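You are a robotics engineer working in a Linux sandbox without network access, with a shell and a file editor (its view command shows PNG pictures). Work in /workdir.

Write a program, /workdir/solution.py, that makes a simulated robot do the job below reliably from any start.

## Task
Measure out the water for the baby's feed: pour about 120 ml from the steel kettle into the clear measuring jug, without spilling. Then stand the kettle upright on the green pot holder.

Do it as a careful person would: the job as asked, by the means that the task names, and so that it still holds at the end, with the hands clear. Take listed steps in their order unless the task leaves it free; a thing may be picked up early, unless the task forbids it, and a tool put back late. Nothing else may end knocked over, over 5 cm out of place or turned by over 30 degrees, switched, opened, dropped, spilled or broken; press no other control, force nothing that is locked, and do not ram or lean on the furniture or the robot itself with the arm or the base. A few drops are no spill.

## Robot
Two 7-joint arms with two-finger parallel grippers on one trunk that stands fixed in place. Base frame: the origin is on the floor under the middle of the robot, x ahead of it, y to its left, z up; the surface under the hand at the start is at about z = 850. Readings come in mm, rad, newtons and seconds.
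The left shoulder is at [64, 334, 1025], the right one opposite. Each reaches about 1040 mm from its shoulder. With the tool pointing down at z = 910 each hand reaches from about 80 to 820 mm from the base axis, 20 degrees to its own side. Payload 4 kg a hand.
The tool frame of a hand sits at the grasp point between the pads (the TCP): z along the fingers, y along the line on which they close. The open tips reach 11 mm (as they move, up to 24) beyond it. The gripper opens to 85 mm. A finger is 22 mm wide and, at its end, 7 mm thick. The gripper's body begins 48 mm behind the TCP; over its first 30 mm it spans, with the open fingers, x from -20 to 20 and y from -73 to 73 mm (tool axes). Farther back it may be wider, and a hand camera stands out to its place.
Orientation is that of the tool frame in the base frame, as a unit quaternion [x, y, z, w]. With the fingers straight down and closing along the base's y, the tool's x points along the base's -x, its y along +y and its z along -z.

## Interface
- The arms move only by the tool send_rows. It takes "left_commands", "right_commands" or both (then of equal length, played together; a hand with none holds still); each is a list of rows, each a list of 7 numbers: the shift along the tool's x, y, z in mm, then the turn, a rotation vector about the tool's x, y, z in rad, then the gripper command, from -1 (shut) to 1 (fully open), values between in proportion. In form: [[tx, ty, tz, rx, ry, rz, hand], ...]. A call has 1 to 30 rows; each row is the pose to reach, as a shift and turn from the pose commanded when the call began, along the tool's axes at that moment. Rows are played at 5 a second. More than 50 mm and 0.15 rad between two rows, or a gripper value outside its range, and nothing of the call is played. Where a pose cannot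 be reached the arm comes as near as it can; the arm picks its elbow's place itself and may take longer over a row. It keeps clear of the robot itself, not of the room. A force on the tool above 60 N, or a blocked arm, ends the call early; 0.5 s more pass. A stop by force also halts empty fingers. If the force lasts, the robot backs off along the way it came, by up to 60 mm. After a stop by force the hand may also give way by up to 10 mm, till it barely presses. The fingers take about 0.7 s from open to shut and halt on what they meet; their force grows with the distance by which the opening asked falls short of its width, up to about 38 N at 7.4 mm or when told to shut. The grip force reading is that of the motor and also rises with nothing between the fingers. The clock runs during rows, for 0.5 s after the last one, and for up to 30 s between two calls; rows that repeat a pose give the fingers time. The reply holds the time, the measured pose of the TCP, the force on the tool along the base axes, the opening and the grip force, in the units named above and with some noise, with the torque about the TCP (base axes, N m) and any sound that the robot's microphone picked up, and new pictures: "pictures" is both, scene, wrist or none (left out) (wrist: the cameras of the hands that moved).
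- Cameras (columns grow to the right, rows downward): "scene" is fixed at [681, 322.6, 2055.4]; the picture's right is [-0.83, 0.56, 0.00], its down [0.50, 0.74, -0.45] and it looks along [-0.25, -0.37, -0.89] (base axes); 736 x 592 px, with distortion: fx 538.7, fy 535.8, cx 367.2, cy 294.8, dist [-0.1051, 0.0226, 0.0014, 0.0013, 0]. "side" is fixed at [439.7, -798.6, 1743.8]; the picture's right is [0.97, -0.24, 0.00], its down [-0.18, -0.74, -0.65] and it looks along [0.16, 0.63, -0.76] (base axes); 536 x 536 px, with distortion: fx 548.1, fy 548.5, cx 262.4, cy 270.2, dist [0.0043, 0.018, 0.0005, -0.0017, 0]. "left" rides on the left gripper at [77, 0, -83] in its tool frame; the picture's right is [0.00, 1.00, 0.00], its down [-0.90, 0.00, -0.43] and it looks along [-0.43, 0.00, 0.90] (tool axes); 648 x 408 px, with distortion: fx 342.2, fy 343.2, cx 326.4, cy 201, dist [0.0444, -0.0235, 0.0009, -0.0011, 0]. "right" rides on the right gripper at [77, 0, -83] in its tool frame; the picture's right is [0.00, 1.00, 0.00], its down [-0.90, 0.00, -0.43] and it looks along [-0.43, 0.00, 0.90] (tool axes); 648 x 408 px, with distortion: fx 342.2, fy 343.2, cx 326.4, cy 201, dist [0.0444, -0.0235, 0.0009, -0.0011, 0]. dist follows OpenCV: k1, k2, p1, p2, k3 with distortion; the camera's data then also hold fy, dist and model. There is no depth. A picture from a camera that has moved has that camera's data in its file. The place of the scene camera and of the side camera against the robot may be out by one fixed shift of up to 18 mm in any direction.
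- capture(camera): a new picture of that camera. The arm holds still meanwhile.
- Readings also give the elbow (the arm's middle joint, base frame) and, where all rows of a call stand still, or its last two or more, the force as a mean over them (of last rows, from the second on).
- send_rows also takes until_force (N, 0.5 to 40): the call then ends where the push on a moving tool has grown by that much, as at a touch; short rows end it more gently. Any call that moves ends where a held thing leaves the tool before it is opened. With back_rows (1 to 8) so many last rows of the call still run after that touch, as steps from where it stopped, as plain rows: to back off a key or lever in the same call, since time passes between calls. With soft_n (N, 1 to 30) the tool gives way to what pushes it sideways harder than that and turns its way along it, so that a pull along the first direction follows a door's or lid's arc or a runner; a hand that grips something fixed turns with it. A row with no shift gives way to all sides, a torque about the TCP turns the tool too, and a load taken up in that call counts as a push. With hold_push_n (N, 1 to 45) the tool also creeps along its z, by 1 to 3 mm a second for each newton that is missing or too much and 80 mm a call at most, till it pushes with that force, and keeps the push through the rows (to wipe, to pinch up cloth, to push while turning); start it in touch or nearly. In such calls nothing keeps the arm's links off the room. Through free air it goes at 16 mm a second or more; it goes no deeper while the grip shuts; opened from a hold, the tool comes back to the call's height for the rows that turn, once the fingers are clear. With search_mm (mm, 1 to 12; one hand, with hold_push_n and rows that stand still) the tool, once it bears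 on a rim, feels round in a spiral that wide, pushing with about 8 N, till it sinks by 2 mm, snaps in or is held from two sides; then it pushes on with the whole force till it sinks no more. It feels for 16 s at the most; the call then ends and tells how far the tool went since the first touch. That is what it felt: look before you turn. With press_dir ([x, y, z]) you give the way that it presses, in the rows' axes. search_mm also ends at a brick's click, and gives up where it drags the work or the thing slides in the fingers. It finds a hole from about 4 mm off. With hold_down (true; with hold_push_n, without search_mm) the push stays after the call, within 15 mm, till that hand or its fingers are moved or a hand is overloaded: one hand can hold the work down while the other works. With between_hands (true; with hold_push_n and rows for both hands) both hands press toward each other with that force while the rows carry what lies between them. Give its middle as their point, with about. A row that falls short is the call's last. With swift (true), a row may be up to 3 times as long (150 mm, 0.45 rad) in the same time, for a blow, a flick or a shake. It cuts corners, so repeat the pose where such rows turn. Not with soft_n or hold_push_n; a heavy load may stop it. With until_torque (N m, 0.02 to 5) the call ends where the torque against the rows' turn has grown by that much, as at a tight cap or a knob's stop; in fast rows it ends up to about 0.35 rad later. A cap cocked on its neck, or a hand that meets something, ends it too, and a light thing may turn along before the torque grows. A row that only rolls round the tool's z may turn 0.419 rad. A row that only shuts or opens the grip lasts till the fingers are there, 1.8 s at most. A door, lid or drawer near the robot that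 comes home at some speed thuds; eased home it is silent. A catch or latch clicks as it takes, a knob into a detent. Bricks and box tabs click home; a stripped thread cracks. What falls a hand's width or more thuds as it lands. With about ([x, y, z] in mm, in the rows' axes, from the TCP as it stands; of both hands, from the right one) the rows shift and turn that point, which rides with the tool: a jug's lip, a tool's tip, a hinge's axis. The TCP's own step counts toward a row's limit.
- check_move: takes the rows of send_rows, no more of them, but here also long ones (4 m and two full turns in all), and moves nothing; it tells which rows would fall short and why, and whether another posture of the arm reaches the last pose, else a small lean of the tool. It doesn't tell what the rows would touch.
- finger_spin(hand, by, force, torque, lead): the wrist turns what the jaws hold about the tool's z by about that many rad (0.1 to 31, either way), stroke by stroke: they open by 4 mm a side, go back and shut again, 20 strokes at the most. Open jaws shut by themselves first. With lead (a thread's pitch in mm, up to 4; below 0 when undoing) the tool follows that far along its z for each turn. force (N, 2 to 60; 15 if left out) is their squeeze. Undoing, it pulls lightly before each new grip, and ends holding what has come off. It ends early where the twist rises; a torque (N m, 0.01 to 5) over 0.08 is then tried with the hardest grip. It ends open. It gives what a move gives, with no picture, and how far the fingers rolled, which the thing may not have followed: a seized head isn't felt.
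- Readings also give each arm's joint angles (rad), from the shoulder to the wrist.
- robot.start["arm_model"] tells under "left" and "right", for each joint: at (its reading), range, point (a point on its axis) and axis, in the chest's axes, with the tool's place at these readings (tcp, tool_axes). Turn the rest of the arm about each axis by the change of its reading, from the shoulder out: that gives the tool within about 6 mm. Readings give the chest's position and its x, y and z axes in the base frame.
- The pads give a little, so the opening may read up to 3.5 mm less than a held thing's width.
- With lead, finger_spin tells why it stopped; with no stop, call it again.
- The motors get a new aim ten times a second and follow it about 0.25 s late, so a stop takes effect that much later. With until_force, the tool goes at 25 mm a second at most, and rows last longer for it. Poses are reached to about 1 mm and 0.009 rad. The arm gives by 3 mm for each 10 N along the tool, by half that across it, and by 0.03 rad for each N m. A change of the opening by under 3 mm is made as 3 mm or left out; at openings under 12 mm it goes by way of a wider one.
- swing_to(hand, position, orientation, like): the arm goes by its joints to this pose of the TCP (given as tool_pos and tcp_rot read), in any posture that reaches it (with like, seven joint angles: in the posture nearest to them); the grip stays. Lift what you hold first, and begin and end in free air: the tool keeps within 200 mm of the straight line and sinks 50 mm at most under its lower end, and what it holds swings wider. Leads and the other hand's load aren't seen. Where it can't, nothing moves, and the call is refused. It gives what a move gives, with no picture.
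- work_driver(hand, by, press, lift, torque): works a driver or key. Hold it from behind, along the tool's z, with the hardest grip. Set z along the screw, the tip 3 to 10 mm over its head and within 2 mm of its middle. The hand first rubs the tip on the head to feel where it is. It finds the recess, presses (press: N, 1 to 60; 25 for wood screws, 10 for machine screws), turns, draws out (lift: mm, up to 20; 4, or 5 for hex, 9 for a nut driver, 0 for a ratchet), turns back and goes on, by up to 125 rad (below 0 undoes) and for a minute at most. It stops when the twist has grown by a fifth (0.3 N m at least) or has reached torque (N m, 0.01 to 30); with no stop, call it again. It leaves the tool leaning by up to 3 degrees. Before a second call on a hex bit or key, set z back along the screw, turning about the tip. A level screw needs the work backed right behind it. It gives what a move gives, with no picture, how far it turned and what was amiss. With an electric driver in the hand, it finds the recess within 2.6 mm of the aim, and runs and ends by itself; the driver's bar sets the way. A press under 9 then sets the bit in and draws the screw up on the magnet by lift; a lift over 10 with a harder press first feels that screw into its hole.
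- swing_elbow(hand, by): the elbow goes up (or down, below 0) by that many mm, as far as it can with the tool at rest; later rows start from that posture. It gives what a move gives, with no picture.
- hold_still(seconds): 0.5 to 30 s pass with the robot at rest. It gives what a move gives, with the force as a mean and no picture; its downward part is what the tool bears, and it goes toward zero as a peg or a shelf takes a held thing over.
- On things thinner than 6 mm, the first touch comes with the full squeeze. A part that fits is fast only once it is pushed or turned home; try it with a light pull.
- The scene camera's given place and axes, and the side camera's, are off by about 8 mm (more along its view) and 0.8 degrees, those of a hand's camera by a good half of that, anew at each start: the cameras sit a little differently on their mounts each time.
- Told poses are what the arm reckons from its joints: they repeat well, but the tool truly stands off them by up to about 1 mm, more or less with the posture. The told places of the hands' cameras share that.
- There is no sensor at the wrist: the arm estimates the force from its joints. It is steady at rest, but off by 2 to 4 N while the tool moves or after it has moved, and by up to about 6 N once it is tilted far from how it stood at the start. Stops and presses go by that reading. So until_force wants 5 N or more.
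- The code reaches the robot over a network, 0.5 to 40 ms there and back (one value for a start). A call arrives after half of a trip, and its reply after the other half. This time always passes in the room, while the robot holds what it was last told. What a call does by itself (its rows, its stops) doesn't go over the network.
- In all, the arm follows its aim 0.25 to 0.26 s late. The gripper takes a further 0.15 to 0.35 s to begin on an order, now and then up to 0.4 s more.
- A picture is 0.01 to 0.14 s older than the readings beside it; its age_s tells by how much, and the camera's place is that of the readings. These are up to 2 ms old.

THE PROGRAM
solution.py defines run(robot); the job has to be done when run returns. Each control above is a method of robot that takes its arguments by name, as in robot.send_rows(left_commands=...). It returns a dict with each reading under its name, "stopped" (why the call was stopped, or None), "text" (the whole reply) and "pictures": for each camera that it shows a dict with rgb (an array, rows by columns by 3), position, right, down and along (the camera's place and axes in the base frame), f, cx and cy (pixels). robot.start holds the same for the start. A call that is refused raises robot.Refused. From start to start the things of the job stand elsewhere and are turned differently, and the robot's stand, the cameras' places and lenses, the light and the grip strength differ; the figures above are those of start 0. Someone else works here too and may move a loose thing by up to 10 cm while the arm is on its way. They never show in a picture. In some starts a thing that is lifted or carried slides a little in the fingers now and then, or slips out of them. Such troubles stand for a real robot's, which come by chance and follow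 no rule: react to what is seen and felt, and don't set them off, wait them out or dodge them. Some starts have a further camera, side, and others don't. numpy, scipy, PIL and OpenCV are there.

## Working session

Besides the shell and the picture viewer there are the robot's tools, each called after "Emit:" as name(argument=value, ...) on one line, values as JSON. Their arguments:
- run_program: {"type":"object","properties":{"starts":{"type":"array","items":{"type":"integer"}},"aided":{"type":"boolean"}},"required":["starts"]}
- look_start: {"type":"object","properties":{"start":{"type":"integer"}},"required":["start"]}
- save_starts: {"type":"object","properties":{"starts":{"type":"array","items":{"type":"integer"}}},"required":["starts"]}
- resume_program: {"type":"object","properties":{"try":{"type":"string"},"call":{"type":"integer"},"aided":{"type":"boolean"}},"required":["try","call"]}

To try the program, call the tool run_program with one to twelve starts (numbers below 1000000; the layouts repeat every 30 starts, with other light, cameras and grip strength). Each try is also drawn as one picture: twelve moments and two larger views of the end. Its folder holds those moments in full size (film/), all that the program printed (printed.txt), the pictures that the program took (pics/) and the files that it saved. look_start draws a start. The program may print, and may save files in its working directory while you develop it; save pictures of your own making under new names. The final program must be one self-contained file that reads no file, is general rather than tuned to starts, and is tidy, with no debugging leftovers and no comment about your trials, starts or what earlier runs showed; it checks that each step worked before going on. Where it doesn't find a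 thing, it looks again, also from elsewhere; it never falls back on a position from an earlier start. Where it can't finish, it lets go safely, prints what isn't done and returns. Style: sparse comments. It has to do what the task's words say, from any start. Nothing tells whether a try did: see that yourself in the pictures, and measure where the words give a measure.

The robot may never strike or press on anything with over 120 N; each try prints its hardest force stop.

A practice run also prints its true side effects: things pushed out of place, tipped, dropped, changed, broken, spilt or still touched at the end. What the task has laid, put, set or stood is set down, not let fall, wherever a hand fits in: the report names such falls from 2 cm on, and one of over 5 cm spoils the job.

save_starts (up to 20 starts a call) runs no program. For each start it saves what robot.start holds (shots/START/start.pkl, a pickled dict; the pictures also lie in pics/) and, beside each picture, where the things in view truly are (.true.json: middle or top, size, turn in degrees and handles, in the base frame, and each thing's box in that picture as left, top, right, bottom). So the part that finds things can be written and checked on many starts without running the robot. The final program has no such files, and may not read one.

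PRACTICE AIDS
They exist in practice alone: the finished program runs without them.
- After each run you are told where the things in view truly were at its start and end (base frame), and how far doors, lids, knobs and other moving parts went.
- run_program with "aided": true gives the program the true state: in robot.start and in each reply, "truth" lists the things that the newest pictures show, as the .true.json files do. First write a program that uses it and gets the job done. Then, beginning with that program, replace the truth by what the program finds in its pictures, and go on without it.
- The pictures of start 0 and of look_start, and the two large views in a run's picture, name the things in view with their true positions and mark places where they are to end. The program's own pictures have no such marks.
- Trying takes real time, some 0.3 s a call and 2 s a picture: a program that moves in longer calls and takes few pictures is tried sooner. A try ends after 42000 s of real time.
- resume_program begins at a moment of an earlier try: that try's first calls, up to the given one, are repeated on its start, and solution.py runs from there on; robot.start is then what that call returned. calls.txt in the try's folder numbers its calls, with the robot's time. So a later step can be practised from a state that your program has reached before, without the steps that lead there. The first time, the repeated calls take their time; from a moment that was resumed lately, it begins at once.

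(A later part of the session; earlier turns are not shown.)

Emit:
run_program(starts=[63,65,70,71,72,74,77,79,82,85,88,89], aided=true)

```text
start 63: the program ran to its end; ended at 446 s after 268 calls; force stops 0; side effects: none; picture: runs/023_start63/film.png
truly, at the start (base frame, mm): electric kettle middle [825.0, -344.0, 946.0], turned -157.0 degrees; measuring jug middle [593.0, 8.0, 922.0], turned 73.0 degrees; pot holder middle [641.0, 393.0, 856.0], turned -96.0 degrees; kitchen scale tare button middle [345.0, -734.0, 869.0], slid to -0.0 (shut 0.0, open 2.0); kitchen scale middle [400.0, -820.0, 859.0], turned 180.0 degrees
truly, at the end (base frame, mm): electric kettle middle [605.0, 380.0, 957.0], turned -154.0 degrees; measuring jug middle [593.0, 8.0, 922.0], turned 73.0 degrees; pot holder middle [642.0, 393.0, 856.0], turned -96.0 degrees; kitchen scale tare button middle [345.0, -734.0, 869.0], slid to -0.0 (shut 0.0, open 2.0); kettle switch middle [531.0, 345.0, 1046.0], turned to 0.0 degrees (shut 0.0, open 12.0); kitchen scale middle [400.0, -820.0, 859.0], turned 180.0 degrees; kettle lid middle [627.0, 391.0, 1045.0], turned to -0.0 degrees (shut 0.0, open 80.0); tea towel middle [119.0, -842.0, 869.0], its own corners [[84.0, -734.0, 851.0], [16.0, -851.0, 851.0], [277.0, -844.0, 851.0], [177.0, -814.0, 873.0]], 20% lying open
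truly, parts that move: kitchen scale tare button slides from 0 (shut) to 2 (open) mm: -0 at the start, -0 to -0 on the way, -0 at the end; kettle switch turns from 0 (shut) to 12 (open) degrees: 0 at the start, 0 to 0 on the way, 0 at the end; kettle lid turns from 0 (shut) to 80 (open) degrees: -0 at the start, -0 to -0 on the way, -0 at the end
4   find locate 648 0.76 kettle [ 637. -225.] -163 err [4. 2. 2.] 2.2s
339.6 #214 > take_kettle
339.6 #214   plan_grasp 22 1.3 2.7s
353.8 #217   travel rest right 1 ('0.0', None) 0.0s
362.3 #220   travel take_kettle left 22 ('1.3', ('left', 1, np.float64(0.20943951023931956))) 0.1s
362.3 #220 > reach left
362.3 #221   find locate 648 0.66 kettle [ 636. -228.] -164 err [ 2. -1.  1.] 1.1s
362.3 #223   find marks 736 0.79 kettle [ 635. -227.] -163 err [ 1. -0.  2.] 0.7s
362.3 #223   find marks 536 0.81 kettle [ 633. -225.] -163 err [-1.  2.  2.] 0.7s
368.6 #227   find marks 736 0.79 kettle [ 635. -227.] -163 err [ 1. -0.  2.] 0.7s
368.6 #227   find marks 536 0.83 kettle [ 633. -225.] -163 err [-1.  2.  2.] 0.7s
378.5 #230   shut 26.6 39.3
385.4 #235   track 0.73 tilt 4.2 gap 28.9 seen rot [-1 10 -2] lip [13 8 18] foot [-17  2  5] | true rot [-1 9 -3] lip [12 9 12] foot [-16  2  0] grip [0. 0. 0.] 1.9s
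385.4 #235 > put_on_holder
385.4 #237   track 0.71 tilt -5.3 gap 28.9 seen rot [0 1 0] lip [1 0 2] foot [-2 0 2] | true rot [ 0 0 -1] lip [ 0 0 -4] foot [ 0 -1 -4] grip [-2. -0. 16.] 2.1s
397.1 #241   travel put_on_holder left 64 ('0.0', [627.2, 396.2, 3.67]) 0.4s
402.8 #243   travel put_on_holder right 80 ('1.1', np.float64(4.974188368183839)) 0.1s
404.4 #245   find locate 648 0.84 holder [626. 394.] 175 err [-6. -0.  1.] 0.2s
404.4 #245 > land 12.0
404.4 #248   track 0.65 tilt -2.3 gap 27.4 seen rot [4 2 5] lip [ 4 -16  3] foot [-2 2 2] | true rot [4 2 2] lip [ 2 -10 -2] foot [-3 5 -4] grip [-2. -0. 16.] 3.1s
409.9 #252   track 0.66 tilt -0.0 gap 27.4 seen rot [ 0 1 -2] lip [1 5 3] foot [-3 3 1] | true rot [ 0 0 -4] lip [ 0 9 -6] foot [ 0 4 -6] grip [-3. -5. 17.] 2.7s
414.4 #254   find locate 648 0.55 holder [626. 391.] -95 err [-5. -3.  1.] 0.2s
418.1 #254 STOP send_rows stopped in row 15 (left hand): the force on the tool changed by as much as was asked; the commanded pose now lies on the row's line, as far along as t
418.1 #255   released; tool z 984.7 1240.6
430.4 #260   travel rest right 1 ('0.0', None) 0.0s
430.4 #260 > search kettle
432.4 #261   travel search left 301 ('0.0', np.float64(2.6179938779914944)) 0.1s
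432.4 #262   find locate 648 0.72 kettle [628. 392.] -155 err [-2.  0. -1.] 2.1s
432.4 #263   find locate 648 0.48 holder [627. 398.] 84 err [-5.  4.  0.] 0.2s
436.2 #265   find locate 648 0.49 holder [627. 398.] 85 err [-5.  4.  1.] 0.2s
445.9 #268   travel rest left 1 ('0.0', None) 0.0s
The jug holds about 126 ml.
445.9 #268 calls 269 cpu 158

start 65: the program ran to its end; ended at 317 s after 200 calls; force stops 0; side effects: none; picture: runs/023_start65/film.png
truly, at the start (base frame, mm): electric kettle middle [760.0, -263.0, 946.0], turned 153.0 degrees; measuring jug middle [584.0, -24.0, 922.0], turned -156.0 degrees; pot holder middle [600.0, 328.0, 856.0], turned 41.0 degrees; kitchen scale tare button middle [345.0, -734.0, 869.0], slid to -0.0 (shut 0.0, open 2.0); kitchen scale middle [400.0, -820.0, 859.0], turned 180.0 degrees
truly, at the end (base frame, mm): electric kettle middle [576.0, 323.0, 956.0], turned -179.0 degrees; measuring jug middle [584.0, -24.0, 922.0], turned -156.0 degrees; pot holder middle [604.0, 336.0, 856.0], turned 42.0 degrees; kitchen scale tare button middle [345.0, -734.0, 869.0], slid to -0.0 (shut 0.0, open 2.0); kettle switch middle [495.0, 320.0, 1047.0], turned to 0.0 degrees (shut 0.0, open 12.0); kitchen scale middle [400.0, -820.0, 859.0], turned 180.0 degrees; kettle lid middle [602.0, 321.0, 1045.0], turned to -0.0 degrees (shut 0.0, open 80.0); tea towel middle [120.0, -842.0, 869.0], its own corners [[84.0, -734.0, 851.0], [16.0, -851.0, 851.0], [277.0, -844.0, 851.0], [177.0, -813.0, 873.0]], 20% lying open
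truly, parts that move: kitchen scale tare button slides from 0 (shut) to 2 (open) mm: -0 at the start, -0 to -0 on the way, -0 at the end; kettle switch turns from 0 (shut) to 12 (open) degrees: 0 at the start, 0 to 0 on the way, 0 at the end; kettle lid turns from 0 (shut) to 80 (open) degrees: -0 at the start, -0 to -0 on the way, -0 at the end
tilt 62.9 gap 21.2 seen rot [1 0 0] lip [0 0 1] foot [0 2 0] | true rot [ 0 0 -1] lip [ 5 0 -1] foot [ 5 -2 0] grip [-0. -5. -1.] 2.9s
217.8 #137   READ 47 ml at 64.8
217.8 #139   track 0.41 tilt 64.8 gap 21.2 seen rot [0 0 0] lip [ 0 -1 2] foot [ 0 -1 1] | true rot [-1 0 -1] lip [ 4 1 -1] foot [ 4 -3 -1] grip [-0. -5. -1.] 2.5s
228.3 #144   READ 79 ml at 66.2
228.3 #146   track 0.39 tilt 66.2 gap 21.2 seen rot [0 0 1] lip [ 0 -1 3] foot [ 0 -1 1] | true rot [0 0 0] lip [ 4 -1 0] foot [ 4 -2 0] grip [-0. -5. -1.] 2.4s
238.6 #151   READ 107 ml at 67.1
238.6 #153   track 0.42 tilt 67.1 gap 21.2 seen rot [0 0 0] lip [-1 -2 2] foot [-1 -1 1] | true rot [0 0 0] lip [ 3 -1 0] foot [ 3 -2 -1] grip [-0. -5. -1.] 2.7s
249.3 #158   READ 124 ml at 67.2
251.3 #160   READ 121 ml at 67.2
262.4 #167   READ 121 ml at 0.0
264.4 #169   READ 124 ml at 0.0
264.4 #169 > put_on_holder
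269.2 #171   travel rest left 1 ('0.0', None) 0.0s
269.2 #173   track 0.74 tilt 0.0 gap 21.2 seen rot [ 0 -1 0] lip [-3 3 0] foot [-1 3 1] | true rot [ 0 -1 0] lip [ 0 -1 -9] foot [ 4 -2 -7] grip [-0. -5. -1.] 1.9s
278.0 #176   travel put_on_holder right 8 ('1.4', [608.25, 320.32, 3.14]) 0.1s
280.6 #177   travel put_on_holder left 100 ('1.2', np.float64(1.8325957145940461)) 0.1s
282.1 #179   find locate 648 0.91 holder [608. 323.] 131 err [ 2.  2. -0.] 0.2s
282.1 #179 > land 12.0
282.1 #182   track 0.65 tilt 2.8 gap 21.6 seen rot [-3 3 1] lip [ 1 -4 6] foot [ -9 -12  2] | true rot [-1 2 1] lip [ 3 -4 2] foot [-3 -5 0] grip [-0. -5. -1.] 3.3s
287.8 #186   track 0.77 tilt 0.0 gap 21.6 seen rot [ 2 -1 1] lip [ 1 -2 -2] foot [ 3 4 -1] | true rot [ 3 -2 -1] lip [ 2 2 -4] foot [ 7 9 -2] grip [ 3. -1.  4.] 3.0s
291.6 #188   find locate 648 0.55 holder [609. 324.] 42 err [2. 3. 1.] 0.1s
295.7 #188 STOP send_rows stopped in row 17 (right hand): the force on the tool changed by as much as was asked; the commanded pose now lies on the row's line, as far along as 
295.7 #189   released; tool z 1195.1 968.0
305.6 #193   travel rest left 1 ('0.0', None) 0.0s
305.6 #193 > search kettle
307.2 #194   travel search right 165 ('0.0', np.float64(4.4505895925855405)) 0.1s
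307.2 #195   find locate 648 0.64 kettle [601. 325.] -178 err [-3.  2.  1.] 1.9s
310.5 #197   find locate 648 0.64 kettle [601. 325.] -178 err [-2.  2.  1.] 1.6s
310.5 #198   find locate 648 0.48 holder [610. 327.] -138 err [-1. -2.  0.] 0.2s
317.3 #200   travel rest right 1 ('0.0', None) 0.0s
The jug holds about 124 ml.
317.3 #200 calls 201 cpu 135

start 70: the program ran to its end; ended at 492 s after 292 calls; force stops 0; side effects: none; picture: runs/023_start70/film.png
truly, at the start (base frame, mm): electric kettle middle [662.0, -176.0, 946.0], turned -86.0 degrees; measuring jug middle [673.0, 41.0, 922.0], turned -92.0 degrees; pot holder middle [661.0, 278.0, 856.0], turned -100.0 degrees; kitchen scale tare button middle [395.0, -734.0, 869.0], slid to -0.0 (shut 0.0, open 2.0)
truly, at the end (base frame, mm): electric kettle middle [622.0, 266.0, 956.0], turned -165.0 degrees; measuring jug middle [673.0, 41.0, 922.0], turned -92.0 degrees; pot holder middle [664.0, 274.0, 856.0], turned -100.0 degrees; kitchen scale tare button middle [395.0, -734.0, 869.0], slid to -0.0 (shut 0.0, open 2.0); kitchen scale middle [450.0, -820.0, 859.0], turned 180.0 degrees; tea towel middle [169.0, -842.0, 869.0], its own corners [[134.0, -734.0, 851.0], [66.0, -851.0, 851.0], [327.0, -844.0, 851.0], [227.0, -814.0, 873.0]], 20% lying open
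truly, parts that move: kitchen scale tare button slides from 0 (shut) to 2 (open) mm: -0 at the start, -0 to -0 on the way, -0 at the end; kettle lid turns from 0 (shut) to 80 (open) degrees: -0 at the start, -0 to -0 on the way, -0 at the end; kettle switch turns from 0 (shut) to 12 (open) degrees: 0 at the start, 0 to 0 on the way, 0 at the end
right 1 ('0.0', None) 0.0s
397.1 #239   travel take_kettle left 23 ('2.2', ('left', 1, np.float64(0.3839724354387525))) 0.1s
397.1 #239 > reach left
397.1 #240   find locate 648 0.75 kettle [ 667. -168.] -135 err [2. 1. 1.] 1.2s
397.1 #242   find marks 736 0.84 kettle [ 665. -168.] -135 err [-0.  1.  1.] 0.8s
397.1 #242   find marks 536 0.68 kettle [ 664. -169.] -134 err [-1. -1.  2.] 0.7s
403.4 #246   find marks 736 0.84 kettle [ 665. -168.] -135 err [0. 1. 1.] 0.8s
403.4 #246   find marks 536 0.68 kettle [ 664. -169.] -134 err [-1. -1.  2.] 0.7s
413.0 #249   shut 27.1 28.7
420.3 #254   track 0.75 tilt 0.0 gap 27.1 seen rot [-1 0 3] lip [ 4 -10  7] foot [ 3 -9 7] | true rot [-1 1 2] lip [ 3 -7 2] foot [ 1 -7 1] grip [0. 0. 0.] 2.1s
420.3 #254 > put_on_holder
420.3 #256   track 0.75 tilt -0.3 gap 27.1 seen rot [0 0 0] lip [0 0 1] foot [0 0 1] | true rot [ 0 0 -1] lip [-1 3 -5] foot [-2 1 -5] grip [-3.  1. -6.] 2.3s
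435.6 #261   travel put_on_holder left 42 ('0.0', [648.43, 282.92, 3.4]) 0.5s
442.4 #263   travel put_on_holder right 100 ('1.2', np.float64(4.1887902047863905)) 0.1s
443.9 #265   find locate 648 0.87 holder [648. 275.] -101 err [-4. -4. -1.] 0.2s
445.7 #267   find locate 648 0.87 holder [648. 275.] 169 err [-4. -4. -1.] 0.2s
445.7 #267 > land 12.0
445.7 #270   track 0.76 tilt -0.0 gap 27.1 seen rot [-3 2 -2] lip [ 2 13 3] foot [-4 3 1] | true rot [-4 2 -3] lip [ 2 17 -5] foot [-4 1 -6] grip [-3.  1. -6.] 3.3s
451.9 #274   track 0.81 tilt 0.0 gap 27.1 seen rot [ 0 1 -1] lip [-1 -1 -1] foot [-4 -3 -2] | true rot [-2 0 -1] lip [ 0 3 -7] foot [-1 -5 -7] grip [-3. -3. -4.] 3.2s
456.0 #276   find locate 648 0.49 holder [647. 273.] 169 err [-5. -7. -1.] 0.2s
459.9 #276 STOP send_rows stopped in row 16 (left hand): the force on the tool changed by as much as was asked; the commanded pose now lies on the row's line, as far along as t
459.9 #277   released; tool z 965.5 1143.3
474.1 #282   travel rest right 1 ('0.0', None) 0.0s
474.1 #282 > search kettle
475.9 #283   travel search left 300 ('0.0', np.float64(2.6179938779914944)) 0.1s
475.9 #284   find locate 648 0.72 kettle [648. 274.] -165 err [-1.  0.  0.] 2.2s
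479.6 #286   find locate 648 0.72 kettle [647. 275.] -165 err [-1.  1.  0.] 2.3s
479.6 #287   find locate 648 0.48 holder [651. 281.] -9 err [-4.  5.  1.] 0.2s
483.5 #289   find locate 648 0.49 holder [651. 281.] -9 err [-3.  5.  1.] 0.2s
491.6 #292   travel rest left 1 ('0.0', None) 0.0s
The jug holds about 122 ml.
491.6 #292 calls 293 cpu 186

start 71: the program ran to its end; ended at 575 s after 328 calls; force stops 0; side effects: none; picture: runs/023_start71/film.png
truly, at the start (base frame, mm): electric kettle middle [807.0, -175.0, 946.0], turned 63.0 degrees; measuring jug middle [610.0, 93.0, 922.0], turned -25.0 degrees; pot holder middle [589.0, 412.0, 856.0], turned 167.0 degrees; kitchen scale tare button middle [345.0, -684.0, 869.0], slid to -0.0 (shut 0.0, open 2.0); kitchen scale middle [400.0, -770.0, 859.0], turned 180.0 degrees
truly, at the end (base frame, mm): electric kettle middle [567.0, 425.0, 957.0], turned 167.0 degrees; measuring jug middle [610.0, 93.0, 922.0], turned -25.0 degrees; pot holder middle [589.0, 412.0, 856.0], turned 168.0 degrees; kettle switch middle [491.0, 444.0, 1050.0], turned to 0.0 degrees (shut 0.0, open 12.0); kitchen scale tare button middle [345.0, -684.0, 869.0], slid to -0.0 (shut 0.0, open 2.0); kitchen scale middle [400.0, -770.0, 859.0], turned 180.0 degrees; kettle lid middle [595.0, 419.0, 1045.0], turned to -0.0 degrees (shut 0.0, open 80.0); tea towel middle [119.0, -792.0, 869.0], its own corners [[84.0, -684.0, 851.0], [16.0, -801.0, 851.0], [277.0, -794.0, 851.0], [177.0, -764.0, 873.0]], 20% lying open; timer dial middle [260.0, -950.0, 898.0], turned to 0.0 degrees (shut 0.0, open 355.0)
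truly, parts that move: kitchen scale tare button slides from 0 (shut) to 2 (open) mm: -0 at the start, -0 to -0 on the way, -0 at the end; timer dial turns from 0 (shut) to 355 (open) degrees: 0 at the start, 0 to 0 on the way, 0 at the end; kettle switch turns from 0 (shut) to 12 (open) degrees: 0 at the start, 0 to 0 on the way, 0 at the end; kettle lid turns from 0 (shut) to 80 (open) degrees: -0 at the start, -0 to -0 on the way, -0 at the end; right socket switch turns from -7 (shut) to 7 (open) degrees: -7 at the start, -7 to -7 on the way, -7 at the end
 tilt 66.3 gap 21.6 seen rot [ 0 1 -1] lip [-3 1 3] foot [-3 0 -2] | true rot [1 1 1] lip [-1 -1 3] foot [-1 2 0] grip [ 2. -3.  6.] 3.1s
452.4 #255   READ 47 ml at 68.1
452.4 #257   track 0.66 tilt 68.1 gap 21.6 seen rot [ 0 2 -1] lip [-4 1 4] foot [-4 -1 -2] | true rot [0 1 1] lip [-1 -1 3] foot [-1 1 0] grip [ 2. -3.  6.] 3.0s
463.6 #262   READ 76 ml at 69.5
463.6 #264   track 0.64 tilt 69.5 gap 21.6 seen rot [ 0 2 -1] lip [-5 2 4] foot [-5 -1 -3] | true rot [0 1 0] lip [-2 0 4] foot [-2 1 0] grip [ 2. -3.  6.] 3.1s
474.7 #269   READ 100 ml at 70.5
474.7 #271   track 0.70 tilt 70.5 gap 21.6 seen rot [-1 3 -1] lip [-7 0 5] foot [-7 -2 -6] | true rot [0 1 1] lip [-2 -1 4] foot [-2 0 -1] grip [ 2. -3.  6.] 3.2s
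486.1 #276   READ 119 ml at 67.9
488.2 #278   READ 119 ml at 67.9
501.1 #286   READ 121 ml at 1.4
503.2 #288   READ 119 ml at 1.4
503.2 #288 > put_on_holder
508.5 #290   travel rest right 1 ('0.0', None) 0.0s
508.5 #292   track 0.81 tilt 1.4 gap 29.9 seen rot [ 3 -4 3] lip [ 3 -14 -11] foot [15 -2 -5] | true rot [ 2 -3 5] lip [ 2 -14 -14] foot [12 -2 -8] grip [ 4. -1.  9.] 2.1s
525.4 #300   travel put_on_holder left 54 ('0.0', [595.93, 425.6, 2.88]) 0.4s
530.6 #302   travel put_on_holder right 2 ('3.9', np.float64(5.235987755982989)) 0.0s
532.1 #304   find locate 648 0.87 holder [596. 418.] 76 err [ 5. -3. -1.] 0.2s
533.9 #306   find locate 648 0.87 holder [597. 418.] 76 err [ 6. -3. -1.] 0.2s
533.9 #306 > land 12.0
533.9 #309   track 0.69 tilt 4.6 gap 32.5 seen rot [1 2 1] lip [-2 -2 4] foot [-7 2 2] | true rot [1 2 1] lip [1 0 0] foot [-4 5 -3] grip [-3.  0.  5.] 2.8s
539.1 #313   track 0.69 tilt 0.0 gap 32.8 seen rot [-1 -1 1] lip [-1 -3 -4] foot [ 1 -3 -4] | true rot [ 0 -1 1] lip [ 3 1 -8] foot [ 5 2 -8] grip [ 1. -3.  7.] 3.2s
543.2 #315   find locate 648 0.55 holder [597. 418.] -14 err [ 5. -3. -1.] 0.2s
546.5 #315 STOP send_rows stopped in row 13 (left hand): the force on the tool changed by as much as was asked; the commanded pose now lies on the row's line, as far along as t
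546.5 #316   released; tool z 978.9 1101.8
559.5 #321   travel rest right 1 ('0.0', None) 0.0s
559.5 #321 > search kettle
561.6 #322   travel search left 307 ('0.0', np.float64(3.9269908169872414)) 0.1s
561.6 #323   find locate 648 0.52 kettle [594. 421.] 166 err [ 0.  2. -1.] 2.2s
561.6 #324   find locate 648 0.21 holder [578. 416.] 89 err [-13.  -5.  11.] 0.2s
574.9 #328   travel rest left 1 ('0.0', None) 0.0s
The jug holds about 119 ml.
574.9 #328 calls 329 cpu 177

start 72: the program ran to its end; ended at 440 s after 264 calls; force stops 0; side effects: none; picture: runs/023_start72/film.png
truly, at the start (base frame, mm): electric kettle middle [821.0, -345.0, 946.0], turned -19.0 degrees; measuring jug middle [404.0, -248.0, 922.0], turned -120.0 degrees; pot holder middle [443.0, 354.0, 856.0], turned 14.0 degrees; milk powder jar middle [615.0, 102.0, 897.0], turned -90.0 degrees
truly, at the end (base frame, mm): electric kettle middle [468.0, 326.0, 957.0], turned -44.0 degrees; measuring jug middle [404.0, -248.0, 922.0], turned -120.0 degrees; pot holder middle [444.0, 356.0, 856.0], turned 14.0 degrees; kettle lid middle [449.0, 343.0, 1045.0], turned to -0.0 degrees (shut 0.0, open 80.0); onion end middle [462.0, 660.0, 868.0], turned -20.0 degrees; chopping board middle [518.0, 687.0, 856.0], turned -88.0 degrees; lemon peel middle [545.0, 660.0, 868.0], turned -65.0 degrees; kitchen scale tare button middle [145.0, -834.0, 869.0], slid to -0.0 (shut 0.0, open 2.0); kettle switch middle [526.0, 268.0, 1046.0], turned to 0.0 degrees (shut 0.0, open 12.0)
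truly, parts that move: kitchen scale tare button slides from 0 (shut) to 2 (open) mm: -0 at the start, -0 to -0 on the way, -0 at the end; kettle lid turns from 0 (shut) to 80 (open) degrees: -0 at the start, -0 to -0 on the way, -0 at the end; kettle switch turns from 0 (shut) to 12 (open) degrees: 0 at the start, 0 to 0 on the way, 0 at the end; right socket switch turns from -7 (shut) to 7 (open) degrees: -7 at the start, -7 to -7 on the way, -7 at the end; left socket switch turns from -7 (shut) to 7 (open) degrees: -7 at the start, -7 to -7 on the way, -7 at the end; sink light switch turns from -7 (shut) to 7 (open) degrees: -7 at the start, -7 to -7 on the way, -7 at the end; ceiling light switch turns from -7 (shut) to 7 (open) degrees: 7 at the start, 7 to 7 on the way, 7 at the end
-3] lip [-2 4 2] foot [-2 0 -8] grip [-4. -9. 15.] 2.9s
322.2 #195   READ 95 ml at 71.0
322.2 #197   track 0.47 tilt 71.0 gap 22.0 seen rot [-4 1 0] lip [1 6 1] foot [ 0 -8 -2] | true rot [-5 4 -4] lip [-1 12 3] foot [ -1 -10 -10] grip [-4. -9. 15.] 2.9s
333.6 #202   READ 98 ml at 71.0
333.6 #204   track 0.47 tilt 71.0 gap 22.0 seen rot [0 0 0] lip [1 1 0] foot [1 1 2] | true rot [-1 3 -4] lip [-1 7 1] foot [-1 0 -8] grip [-4. -9. 18.] 3.1s
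344.8 #209   READ 110 ml at 71.6
344.8 #211   track 0.54 tilt 71.6 gap 22.0 seen rot [0 0 0] lip [ 1 0 -1] foot [1 1 0] | true rot [ 0 3 -4] lip [-1 6 0] foot [-1 0 -9] grip [-4. -9. 18.] 3.2s
356.1 #216   READ 117 ml at 71.8
358.2 #218   READ 117 ml at 71.8
369.7 #225   READ 117 ml at 0.9
371.8 #227   READ 117 ml at 0.9
371.8 #227 > put_on_holder
377.9 #229   travel rest left 1 ('0.0', None) 0.0s
377.9 #231   track 0.79 tilt 0.9 gap 22.4 seen rot [-2 2 -2] lip [-3 -1 1] foot [ -9 -10 -1] | true rot [-2 2 -1] lip [-2 -1 -1] foot [ -7 -11 -3] grip [-4. -9. 18.] 1.9s
391.4 #237   travel put_on_holder right 37 ('0.0', [449.75, 343.35, 5.5]) 0.4s
394.0 #238   travel put_on_holder left 138 ('1.2', np.float64(2.0943951023931953)) 0.1s
395.5 #240   find locate 648 0.88 holder [449. 347.] -75 err [4. 3. 1.] 0.2s
395.5 #240 > land 12.0
395.5 #243   track 0.69 tilt -0.0 gap 22.4 seen rot [-5 0 1] lip [ 0 15 -3] foot [ 0 2 -3] | true rot [-6 1 1] lip [ 2 15 -6] foot [-2 -1 -7] grip [ 1.  1. 24.] 3.4s
401.3 #247   track 0.67 tilt 0.0 gap 22.4 seen rot [ 0 1 -1] lip [1 2 1] foot [-4 0 -1] | true rot [-1 1 0] lip [ 2 0 -3] foot [-2 -5 -4] grip [  0. -15.  26.] 2.9s
405.9 #249   find locate 648 0.53 holder [449. 348.] 104 err [4. 4. 0.] 0.2s
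409.6 #249 STOP send_rows stopped in row 15 (right hand): the force on the tool changed by as much as was asked; the commanded pose now lies on the row's line, as far along as 
409.6 #250   released; tool z 1194.2 995.1
419.4 #254   travel rest left 1 ('0.0', None) 0.0s
419.4 #254 > search kettle
425.5 #256   travel search right 163 ('0.0', np.float64(4.71238898038469)) 0.1s
425.5 #257   find locate 648 0.57 kettle [449. 344.] -44 err [ 0. -1. -0.] 2.2s
429.3 #259   find locate 648 0.58 kettle [449. 343.] -44 err [ 1. -2. -0.] 2.4s
429.3 #260   find locate 648 0.50 holder [447. 341.] -165 err [ 1. -5.  1.] 0.1s
433.3 #262   find locate 648 0.50 holder [447. 342.] 105 err [ 1. -5.  1.] 0.2s
439.6 #264   travel rest right 1 ('0.0', None) 0.0s
The jug holds about 117 ml.
439.6 #264 calls 265 cpu 172

start 74: the program ran to its end; ended at 349 s after 218 calls; force stops 0; side effects: none; picture: runs/023_start74/film.png
truly, at the start (base frame, mm): electric kettle middle [691.0, -432.0, 946.0], turned -52.0 degrees; measuring jug middle [365.0, -20.0, 922.0], turned -100.0 degrees; pot holder middle [334.0, 287.0, 856.0], turned 176.0 degrees; milk powder jar middle [565.0, 152.0, 897.0], turned -90.0 degrees; jar lid middle [532.0, 61.0, 857.0], turned -90.0 degrees; measuring scoop middle [586.0, 149.0, 891.0], turned 179.0 degrees; baby bottle middle [550.0, -27.0, 896.0], turned -115.0 degrees; kitchen scale tare button middle [95.0, -784.0, 869.0], slid to -0.0 (shut 0.0, open 2.0)
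truly, at the end (base frame, mm): electric kettle middle [360.0, 301.0, 956.0], turned 1.0 degrees; measuring jug middle [365.0, -20.0, 922.0], turned -100.0 degrees; pot holder middle [331.0, 286.0, 856.0], turned 176.0 degrees; onion end middle [412.0, 710.0, 868.0], turned -20.0 degrees; kettle lid middle [334.0, 301.0, 1045.0], turned to -0.0 degrees (shut 0.0, open 80.0); kettle switch middle [441.0, 304.0, 1047.0], turned to 0.0 degrees (shut 0.0, open 12.0); lemon peel middle [495.0, 710.0, 868.0], turned -65.0 degrees; chopping board middle [468.0, 737.0, 856.0], turned -88.0 degrees; kitchen scale tare button middle [95.0, -784.0, 869.0], slid to -0.0 (shut 0.0, open 2.0); kitchen scale middle [150.0, -870.0, 859.0], turned 180.0 degrees
truly, parts that move: kitchen scale tare button slides from 0 (shut) to 2 (open) mm: -0 at the start, -0 to -0 on the way, -0 at the end; kettle lid turns from 0 (shut) to 80 (open) degrees: -0 at the start, -0 to -0 on the way, -0 at the end; kettle switch turns from 0 (shut) to 12 (open) degrees: 0 at the start, 0 to 0 on the way, 0 at the end; right socket switch turns from -7 (shut) to 7 (open) degrees: -7 at the start, -7 to -7 on the way, -7 at the end; left socket switch turns from -7 (shut) to 7 (open) degrees: -7 at the start, -7 to -7 on the way, -7 at the end
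 [ 1 5 -5] grip [-3.  7. -0.] 1.8s
231.4 #147   READ -1 ml at 63.9
231.4 #149   track 0.53 tilt 63.9 gap 21.6 seen rot [-3 2 0] lip [-4 2 5] foot [-5 -7 -2] | true rot [-3 1 -2] lip [-1 5 1] foot [-1 -5 -3] grip [-3.  0.  3.] 2.3s
241.9 #154   READ 50 ml at 63.8
241.9 #156   track 0.56 tilt 63.8 gap 21.6 seen rot [ 0 0 -2] lip [ 0 3 -1] foot [0 0 0] | true rot [ 0 0 -1] lip [ 3 4 -3] foot [ 3 1 -2] grip [-2.  3.  4.] 3.1s
253.4 #161   READ 86 ml at 65.2
253.4 #163   track 0.52 tilt 65.2 gap 21.6 seen rot [ 0 0 -2] lip [0 4 0] foot [0 2 0] | true rot [ 0 0 -2] lip [ 3 5 -3] foot [ 3 2 -2] grip [-2.  3.  4.] 3.0s
264.6 #168   READ 114 ml at 65.8
264.6 #170   track 0.55 tilt 65.8 gap 21.6 seen rot [ 0 -1 -3] lip [0 5 0] foot [0 2 2] | true rot [ 0 -1 -2] lip [ 3 6 -3] foot [ 3 3 -1] grip [-2.  3.  4.] 2.9s
276.0 #175   READ 126 ml at 65.7
278.1 #177   READ 128 ml at 65.7
289.7 #185   READ 126 ml at 0.6
291.8 #187   READ 126 ml at 0.6
291.8 #187 > put_on_holder
296.4 #189   travel rest left 1 ('0.0', None) 0.0s
296.4 #191   track 0.70 tilt 0.6 gap 27.9 seen rot [-4 0 -5] lip [ 0 14 0] foot [-1 -5 0] | true rot [ 0 -1 -5] lip [ 0 15 -5] foot [ 2 8 -4] grip [-2.  3.  4.] 2.0s
302.5 #193   travel put_on_holder right 26 ('0.6', [333.67, 301.35, 0.0]) 0.3s
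307.4 #195   travel put_on_holder left 154 ('1.2', np.float64(2.356194490192345)) 0.1s
308.9 #197   find locate 648 0.81 holder [333. 299.] -5 err [-2.  2. -1.] 0.2s
308.9 #197 > land 12.0
308.9 #200   track 0.60 tilt 2.2 gap 29.3 seen rot [1 0 1] lip [0 1 1] foot [0 5 1] | true rot [3 0 1] lip [ 1 0 -4] foot [ 2 10 -3] grip [-2. 11.  4.] 3.0s
314.5 #204   track 0.77 tilt 0.0 gap 29.3 seen rot [ 2 0 -1] lip [0 2 2] foot [-2 9 2] | true rot [2 0 1] lip [ 1 -1 -3] foot [ 1 8 -3] grip [-2. 11.  4.] 3.0s
319.2 #206   find locate 648 0.53 holder [330. 300.] 175 err [-5.  3. -1.] 0.1s
323.1 #206 STOP send_rows stopped in row 16 (right hand): the force on the tool changed by as much as was asked; the commanded pose now lies on the row's line, as far along as 
323.1 #207   released; tool z 1153.8 969.4
335.5 #212   travel rest left 1 ('0.0', None) 0.0s
335.5 #212 > search kettle
337.6 #213   travel search right 180 ('0.0', np.float64(4.974188368183839)) 0.1s
337.6 #214   find locate 648 0.61 kettle [332. 302.] 1 err [-1.  2. -0.] 2.0s
337.6 #215   find locate 648 0.42 holder [331. 297.] -94 err [-1.  1.  0.] 0.2s
348.6 #218   travel rest right 1 ('0.0', None) 0.0s
The jug holds about 126 ml.
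348.6 #218 calls 219 cpu 143

start 77: the program ran to its end; ended at 446 s after 271 calls; force stops 0; side effects: none; picture: runs/023_start77/film.png
truly, at the start (base frame, mm): electric kettle middle [926.0, -268.0, 946.0], turned -118.0 degrees; measuring jug middle [614.0, -18.0, 922.0], turned 4.0 degrees; pot holder middle [804.0, 441.0, 856.0], turned -140.0 degrees; kitchen scale tare button middle [395.0, -734.0, 869.0], slid to -0.0 (shut 0.0, open 2.0)
truly, at the end (base frame, mm): electric kettle middle [800.0, 423.0, 957.0], turned -92.0 degrees; measuring jug middle [614.0, -18.0, 922.0], turned 4.0 degrees; pot holder middle [804.0, 440.0, 856.0], turned -139.0 degrees; kitchen scale tare button middle [395.0, -734.0, 869.0], slid to -0.0 (shut 0.0, open 2.0); kitchen scale middle [450.0, -820.0, 859.0], turned 180.0 degrees; tea towel middle [169.0, -842.0, 869.0], its own corners [[134.0, -734.0, 851.0], [66.0, -851.0, 851.0], [327.0, -844.0, 851.0], [227.0, -814.0, 873.0]], 20% lying open
truly, parts that move: kitchen scale tare button slides from 0 (shut) to 2 (open) mm: -0 at the start, -0 to -0 on the way, -0 at the end; kettle lid turns from 0 (shut) to 80 (open) degrees: -0 at the start, -0 to -0 on the way, -0 at the end; kettle switch turns from 0 (shut) to 12 (open) degrees: 0 at the start, 0 to 0 on the way, 0 at the end; timer dial turns from 0 (shut) to 355 (open) degrees: 0 at the start, 0 to 0 on the way, 0 at the end; right socket switch turns from -7 (shut) to 7 (open) degrees: -7 at the start, -7 to -7 on the way, -7 at the end; left socket switch turns from -7 (shut) to 7 (open) degrees: -7 at the start, -7 to -7 on the way, -7 at the end
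 [ 662. -232.] -150 err [ 1. -2.  1.] 0.6s
375.2 #230   find marks 536 0.85 kettle [ 663. -233.] -150 err [ 2. -3.  1.] 0.6s
385.2 #233   shut 27.2 32.1
391.7 #238   track 0.82 tilt -0.0 gap 27.2 seen rot [0 2 2] lip [ 3 -5 8] foot [-4 -1 5] | true rot [0 1 0] lip [ 4 -3 3] foot [ 2 -3 2] grip [0. 0. 0.] 2.0s
391.7 #238 > put_on_holder
391.7 #240   track 0.82 tilt -2.1 gap 27.2 seen rot [0 0 0] lip [0 1 0] foot [0 0 0] | true rot [ 0 -1 -2] lip [ 1 2 -5] foot [ 5 -1 -3] grip [ 0. -3. -1.] 2.0s
400.9 #243   travel put_on_holder left 85 ('0.0', [794.85, 452.78, 4.71]) 0.4s
400.9 #243   travel put_on_holder right 0 None 0.0s
402.5 #245   find locate 736 0.46 holder [799. 449.] -49 err [1. 1. 1.] 0.1s
402.5 #245 > land 12.0
402.5 #247   track 0.83 tilt 0.8 gap 27.6 seen rot [ 1 -2 -1] lip [-2 -4 1] foot [ 4 -1 4] | true rot [ 0 -1 -3] lip [ 1 3 -4] foot [ 5 -1 -2] grip [ 0. -3. -1.] 2.0s
407.2 #250   track 0.86 tilt -0.0 gap 27.6 seen rot [-1 0 -1] lip [-1 3 -1] foot [-1 0 -2] | true rot [-1 0 -2] lip [ 2 8 -7] foot [ 2 1 -7] grip [-1.  1. -8.] 2.0s
410.4 #252   find locate 736 0.43 holder [799. 454.] 42 err [1. 6. 2.] 0.2s
410.4 #253   find locate 536 0.55 holder [794. 456.] -48 err [-4.  7.  2.] 0.1s
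412.2 #255   find locate 536 0.56 holder [794. 456.] 132 err [-3.  7.  2.] 0.1s
415.7 #255 STOP send_rows stopped in row 14 (left hand): the force on the tool changed by as much as was asked; the commanded pose now lies on the row's line, as far along as t
417.1 #256 STOP send_rows stopped in row 4 (left hand): the force on the tool changed by as much as was asked; the commanded pose now lies on the row's line, as far along as th
418.8 #257 STOP send_rows stopped in row 6 (left hand): the force on the tool changed by as much as was asked; the commanded pose now lies on the row's line, as far along as th
420.3 #258 STOP send_rows stopped in row 5 (left hand): the force on the tool changed by as much as was asked; the commanded pose now lies on the row's line, as far along as th
420.3 #259   released; tool z 962.4 1194.1
428.6 #262 > search kettle
433.4 #264   travel search left 215 ('0.0', np.float64(3.6651914291880923)) 0.1s
433.4 #265   find locate 648 0.72 kettle [802. 453.] -91 err [1. 3. 1.] 2.1s
433.4 #266   find locate 648 0.48 holder [793. 449.] 41 err [-5.  2.  0.] 0.2s
437.2 #268   find locate 648 0.48 holder [793. 449.] 41 err [-5.  2.  0.] 0.1s
445.9 #271   travel rest left 1 ('0.0', None) 0.0s
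The jug holds about 126 ml.
445.9 #271 calls 272 cpu 157

start 79: the program ran to its end; ended at 557 s after 347 calls; force stops 0; side effects: kettle tipped; jug tipped; spilled 437 ml or g; jug was pushed out of place; kettle was dropped, not set down; something was spilt; picture: runs/023_start79/film.png
truly, at the start (base frame, mm): electric kettle middle [604.0, -830.0, 946.0], turned 52.0 degrees; measuring jug middle [347.0, -522.0, 922.0], turned -137.0 degrees; pot holder middle [756.0, -106.0, 856.0], turned -178.0 degrees; baby bottle middle [618.0, -514.0, 896.0], turned -160.0 degrees
truly, at the end (base frame, mm): electric kettle middle [523.0, -878.0, 911.0], turned -170.0 degrees; measuring jug middle [611.0, 764.0, 51.0], turned 179.0 degrees; pot holder middle [756.0, -106.0, 856.0], turned -178.0 degrees
truly, parts that move: kettle switch turns from 0 (shut) to 12 (open) degrees: 0 at the start, 0 to 0 on the way, -0 at the end; kettle lid turns from 0 (shut) to 80 (open) degrees: -0 at the start, -0 to -0 on the way, -0 at the end
 #293   READ -1 ml at 66.0
473.5 #295   track 0.56 tilt 66.0 gap 22.0 seen rot [-6 2 3] lip [-2 4 1] foot [ -3 -12 -5] | true rot [-4 10 -8] lip [ 5 30 31] foot [ 0 8 -4] grip [22. 21.  3.] 3.2s
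485.3 #300   READ -1 ml at 66.2
485.3 #302   track 0.59 tilt 66.2 gap 22.4 seen rot [0 0 2] lip [ 1 -7 6] foot [ 1 -6 5] | true rot [ 0 11 -10] lip [ 2 23 43] foot [-6 11 5] grip [27. 12. 12.] 3.1s
496.8 #307   READ -1 ml at 68.5
496.8 #309   track 0.43 tilt 68.5 gap 22.4 seen rot [7 2 9] lip [ -4 -46 19] foot [ -7 -10  9] | true rot [ -1 11 -11] lip [12 38 63] foot [-12 11 22] grip [28. 13. 15.] 3.2s
509.3 #314   READ -1 ml at 74.4
509.3 #316   track 0.32 tilt 75.1 gap 22.8 seen rot [ 7 3 -2] lip [-53 -5 -12] foot [-55 23 -25] | true rot [-18 14 -17] lip [116 159 251] foot [-33 -33 159] grip [54.  6. 29.] 3.2s
520.2 #321   READ -1 ml at 76.5
520.2 #323   track 0.43 tilt 76.5 gap 22.0 seen rot [0 3 7] lip [-46  5 29] foot [-47 18  9] | true rot [-24 14 -18] lip [113 167 255] foot [-39 -45 158] grip [54.  6. 29.] 3.2s
527.0 #323 MOVED measuring jug [347.0, -522.0, 922.0] -137.0 [223.0, -228.0, 745.0] -90.0 send_rows
527.0 #323 STOP send_rows stopped in row 17 (right hand): the held thing left the tool; the commanded pose is now the measured one
532.0 #324 MOVED electric kettle [456.0, -862.0, 953.0] -138.0 [523.0, -878.0, 911.0] -170.0 send_rows
532.0 #324 MOVED measuring jug [223.0, -228.0, 745.0] -90.0 [611.0, 764.0, 51.0] 179.0 send_rows
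Trouble: the right hand's move ended early (right hand out of reach, approached as far as the arm can).
532.0 #325 > back_off
533.5 #326   released; tool z 1039.6 1596.1
Trouble: the kettle has slipped out of the hand.
533.5 #326 > back_off
Trouble: the right hand's move ended early (right hand out of reach, approached as far as the arm can).
540.9 #331 > back_off
Trouble: the right hand's move ended early (right hand out of reach, approached as far as the arm can).
544.9 #335 > back_off
Trouble: the right hand's move ended early (right hand out of reach, approached as far as the arm can).
549.0 #339 > give_up
549.0 #339 > back_off
Trouble: the right hand's move ended early (right hand out of reach, approached as far as the arm can).
552.9 #343 > give_up
552.9 #343 > back_off
Trouble: the right hand's move ended early (right hand out of reach, approached as far as the arm can).
The jug holds about 0 ml.
Not done: that is not the 120 ml asked for.
Not done: the kettle does not stand on the pot holder.
557.0 #347 calls 348 cpu 194

start 82: the program ran to its end; ended at 418 s after 255 calls; force stops 0; side effects: none; picture: runs/023_start82/film.png
truly, at the start (base frame, mm): electric kettle middle [632.0, -187.0, 946.0], turned 116.0 degrees; measuring jug middle [688.0, 84.0, 922.0], turned -109.0 degrees; pot holder middle [634.0, 438.0, 856.0], turned -123.0 degrees; kitchen scale tare button middle [395.0, -734.0, 869.0], slid to -0.0 (shut 0.0, open 2.0); kettle switch middle [597.0, -115.0, 1038.0], turned to 0.0 degrees (shut 0.0, open 12.0)
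truly, at the end (base frame, mm): electric kettle middle [603.0, 420.0, 957.0], turned -153.0 degrees; measuring jug middle [688.0, 84.0, 922.0], turned -109.0 degrees; pot holder middle [634.0, 437.0, 856.0], turned -123.0 degrees; kettle switch middle [532.0, 386.0, 1049.0], turned to 0.0 degrees (shut 0.0, open 12.0); kitchen scale tare button middle [395.0, -734.0, 869.0], slid to -0.0 (shut 0.0, open 2.0); kettle lid middle [627.0, 434.0, 1045.0], turned to -0.0 degrees (shut 0.0, open 80.0); kitchen scale middle [450.0, -820.0, 859.0], turned 180.0 degrees; tea towel middle [169.0, -842.0, 869.0], its own corners [[134.0, -734.0, 851.0], [66.0, -851.0, 851.0], [327.0, -844.0, 851.0], [227.0, -814.0, 873.0]], 20% lying open
truly, parts that move: kitchen scale tare button slides from 0 (shut) to 2 (open) mm: -0 at the start, -0 to -0 on the way, -0 at the end; kettle switch turns from 0 (shut) to 12 (open) degrees: 0 at the start, 0 to 0 on the way, 0 at the end; kettle lid turns from 0 (shut) to 80 (open) degrees: -0 at the start, -0 to -0 on the way, -0 at the end
t 1 ('0.0', None) 0.0s
329.6 #202   travel take_kettle left 24 ('1.6', ('left', 1, np.float64(0.20943951023931956))) 0.1s
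329.6 #202 > reach left
329.6 #203   find locate 648 0.68 kettle [ 691. -144.] 180 err [ 4. -2. -0.] 1.1s
329.6 #205   find marks 736 0.72 kettle [ 690. -141.] -179 err [2. 1. 1.] 0.7s
329.6 #205   find marks 536 0.86 kettle [ 689. -139.] -180 err [2. 3. 0.] 0.7s
335.7 #209   find marks 736 0.71 kettle [ 690. -141.] -179 err [2. 1. 1.] 0.7s
335.7 #209   find marks 536 0.86 kettle [ 689. -139.] -180 err [2. 3. 0.] 0.7s
345.1 #212   shut 27.2 30.0
352.0 #217   track 0.83 tilt 20.0 gap 40.0 seen rot [-7 7 -2] lip [ 3 11 17] foot [-14 -13  4] | true rot [-6 6 -3] lip [ 7 13 13] foot [-10 -11  1] grip [0. 0. 0.] 2.1s
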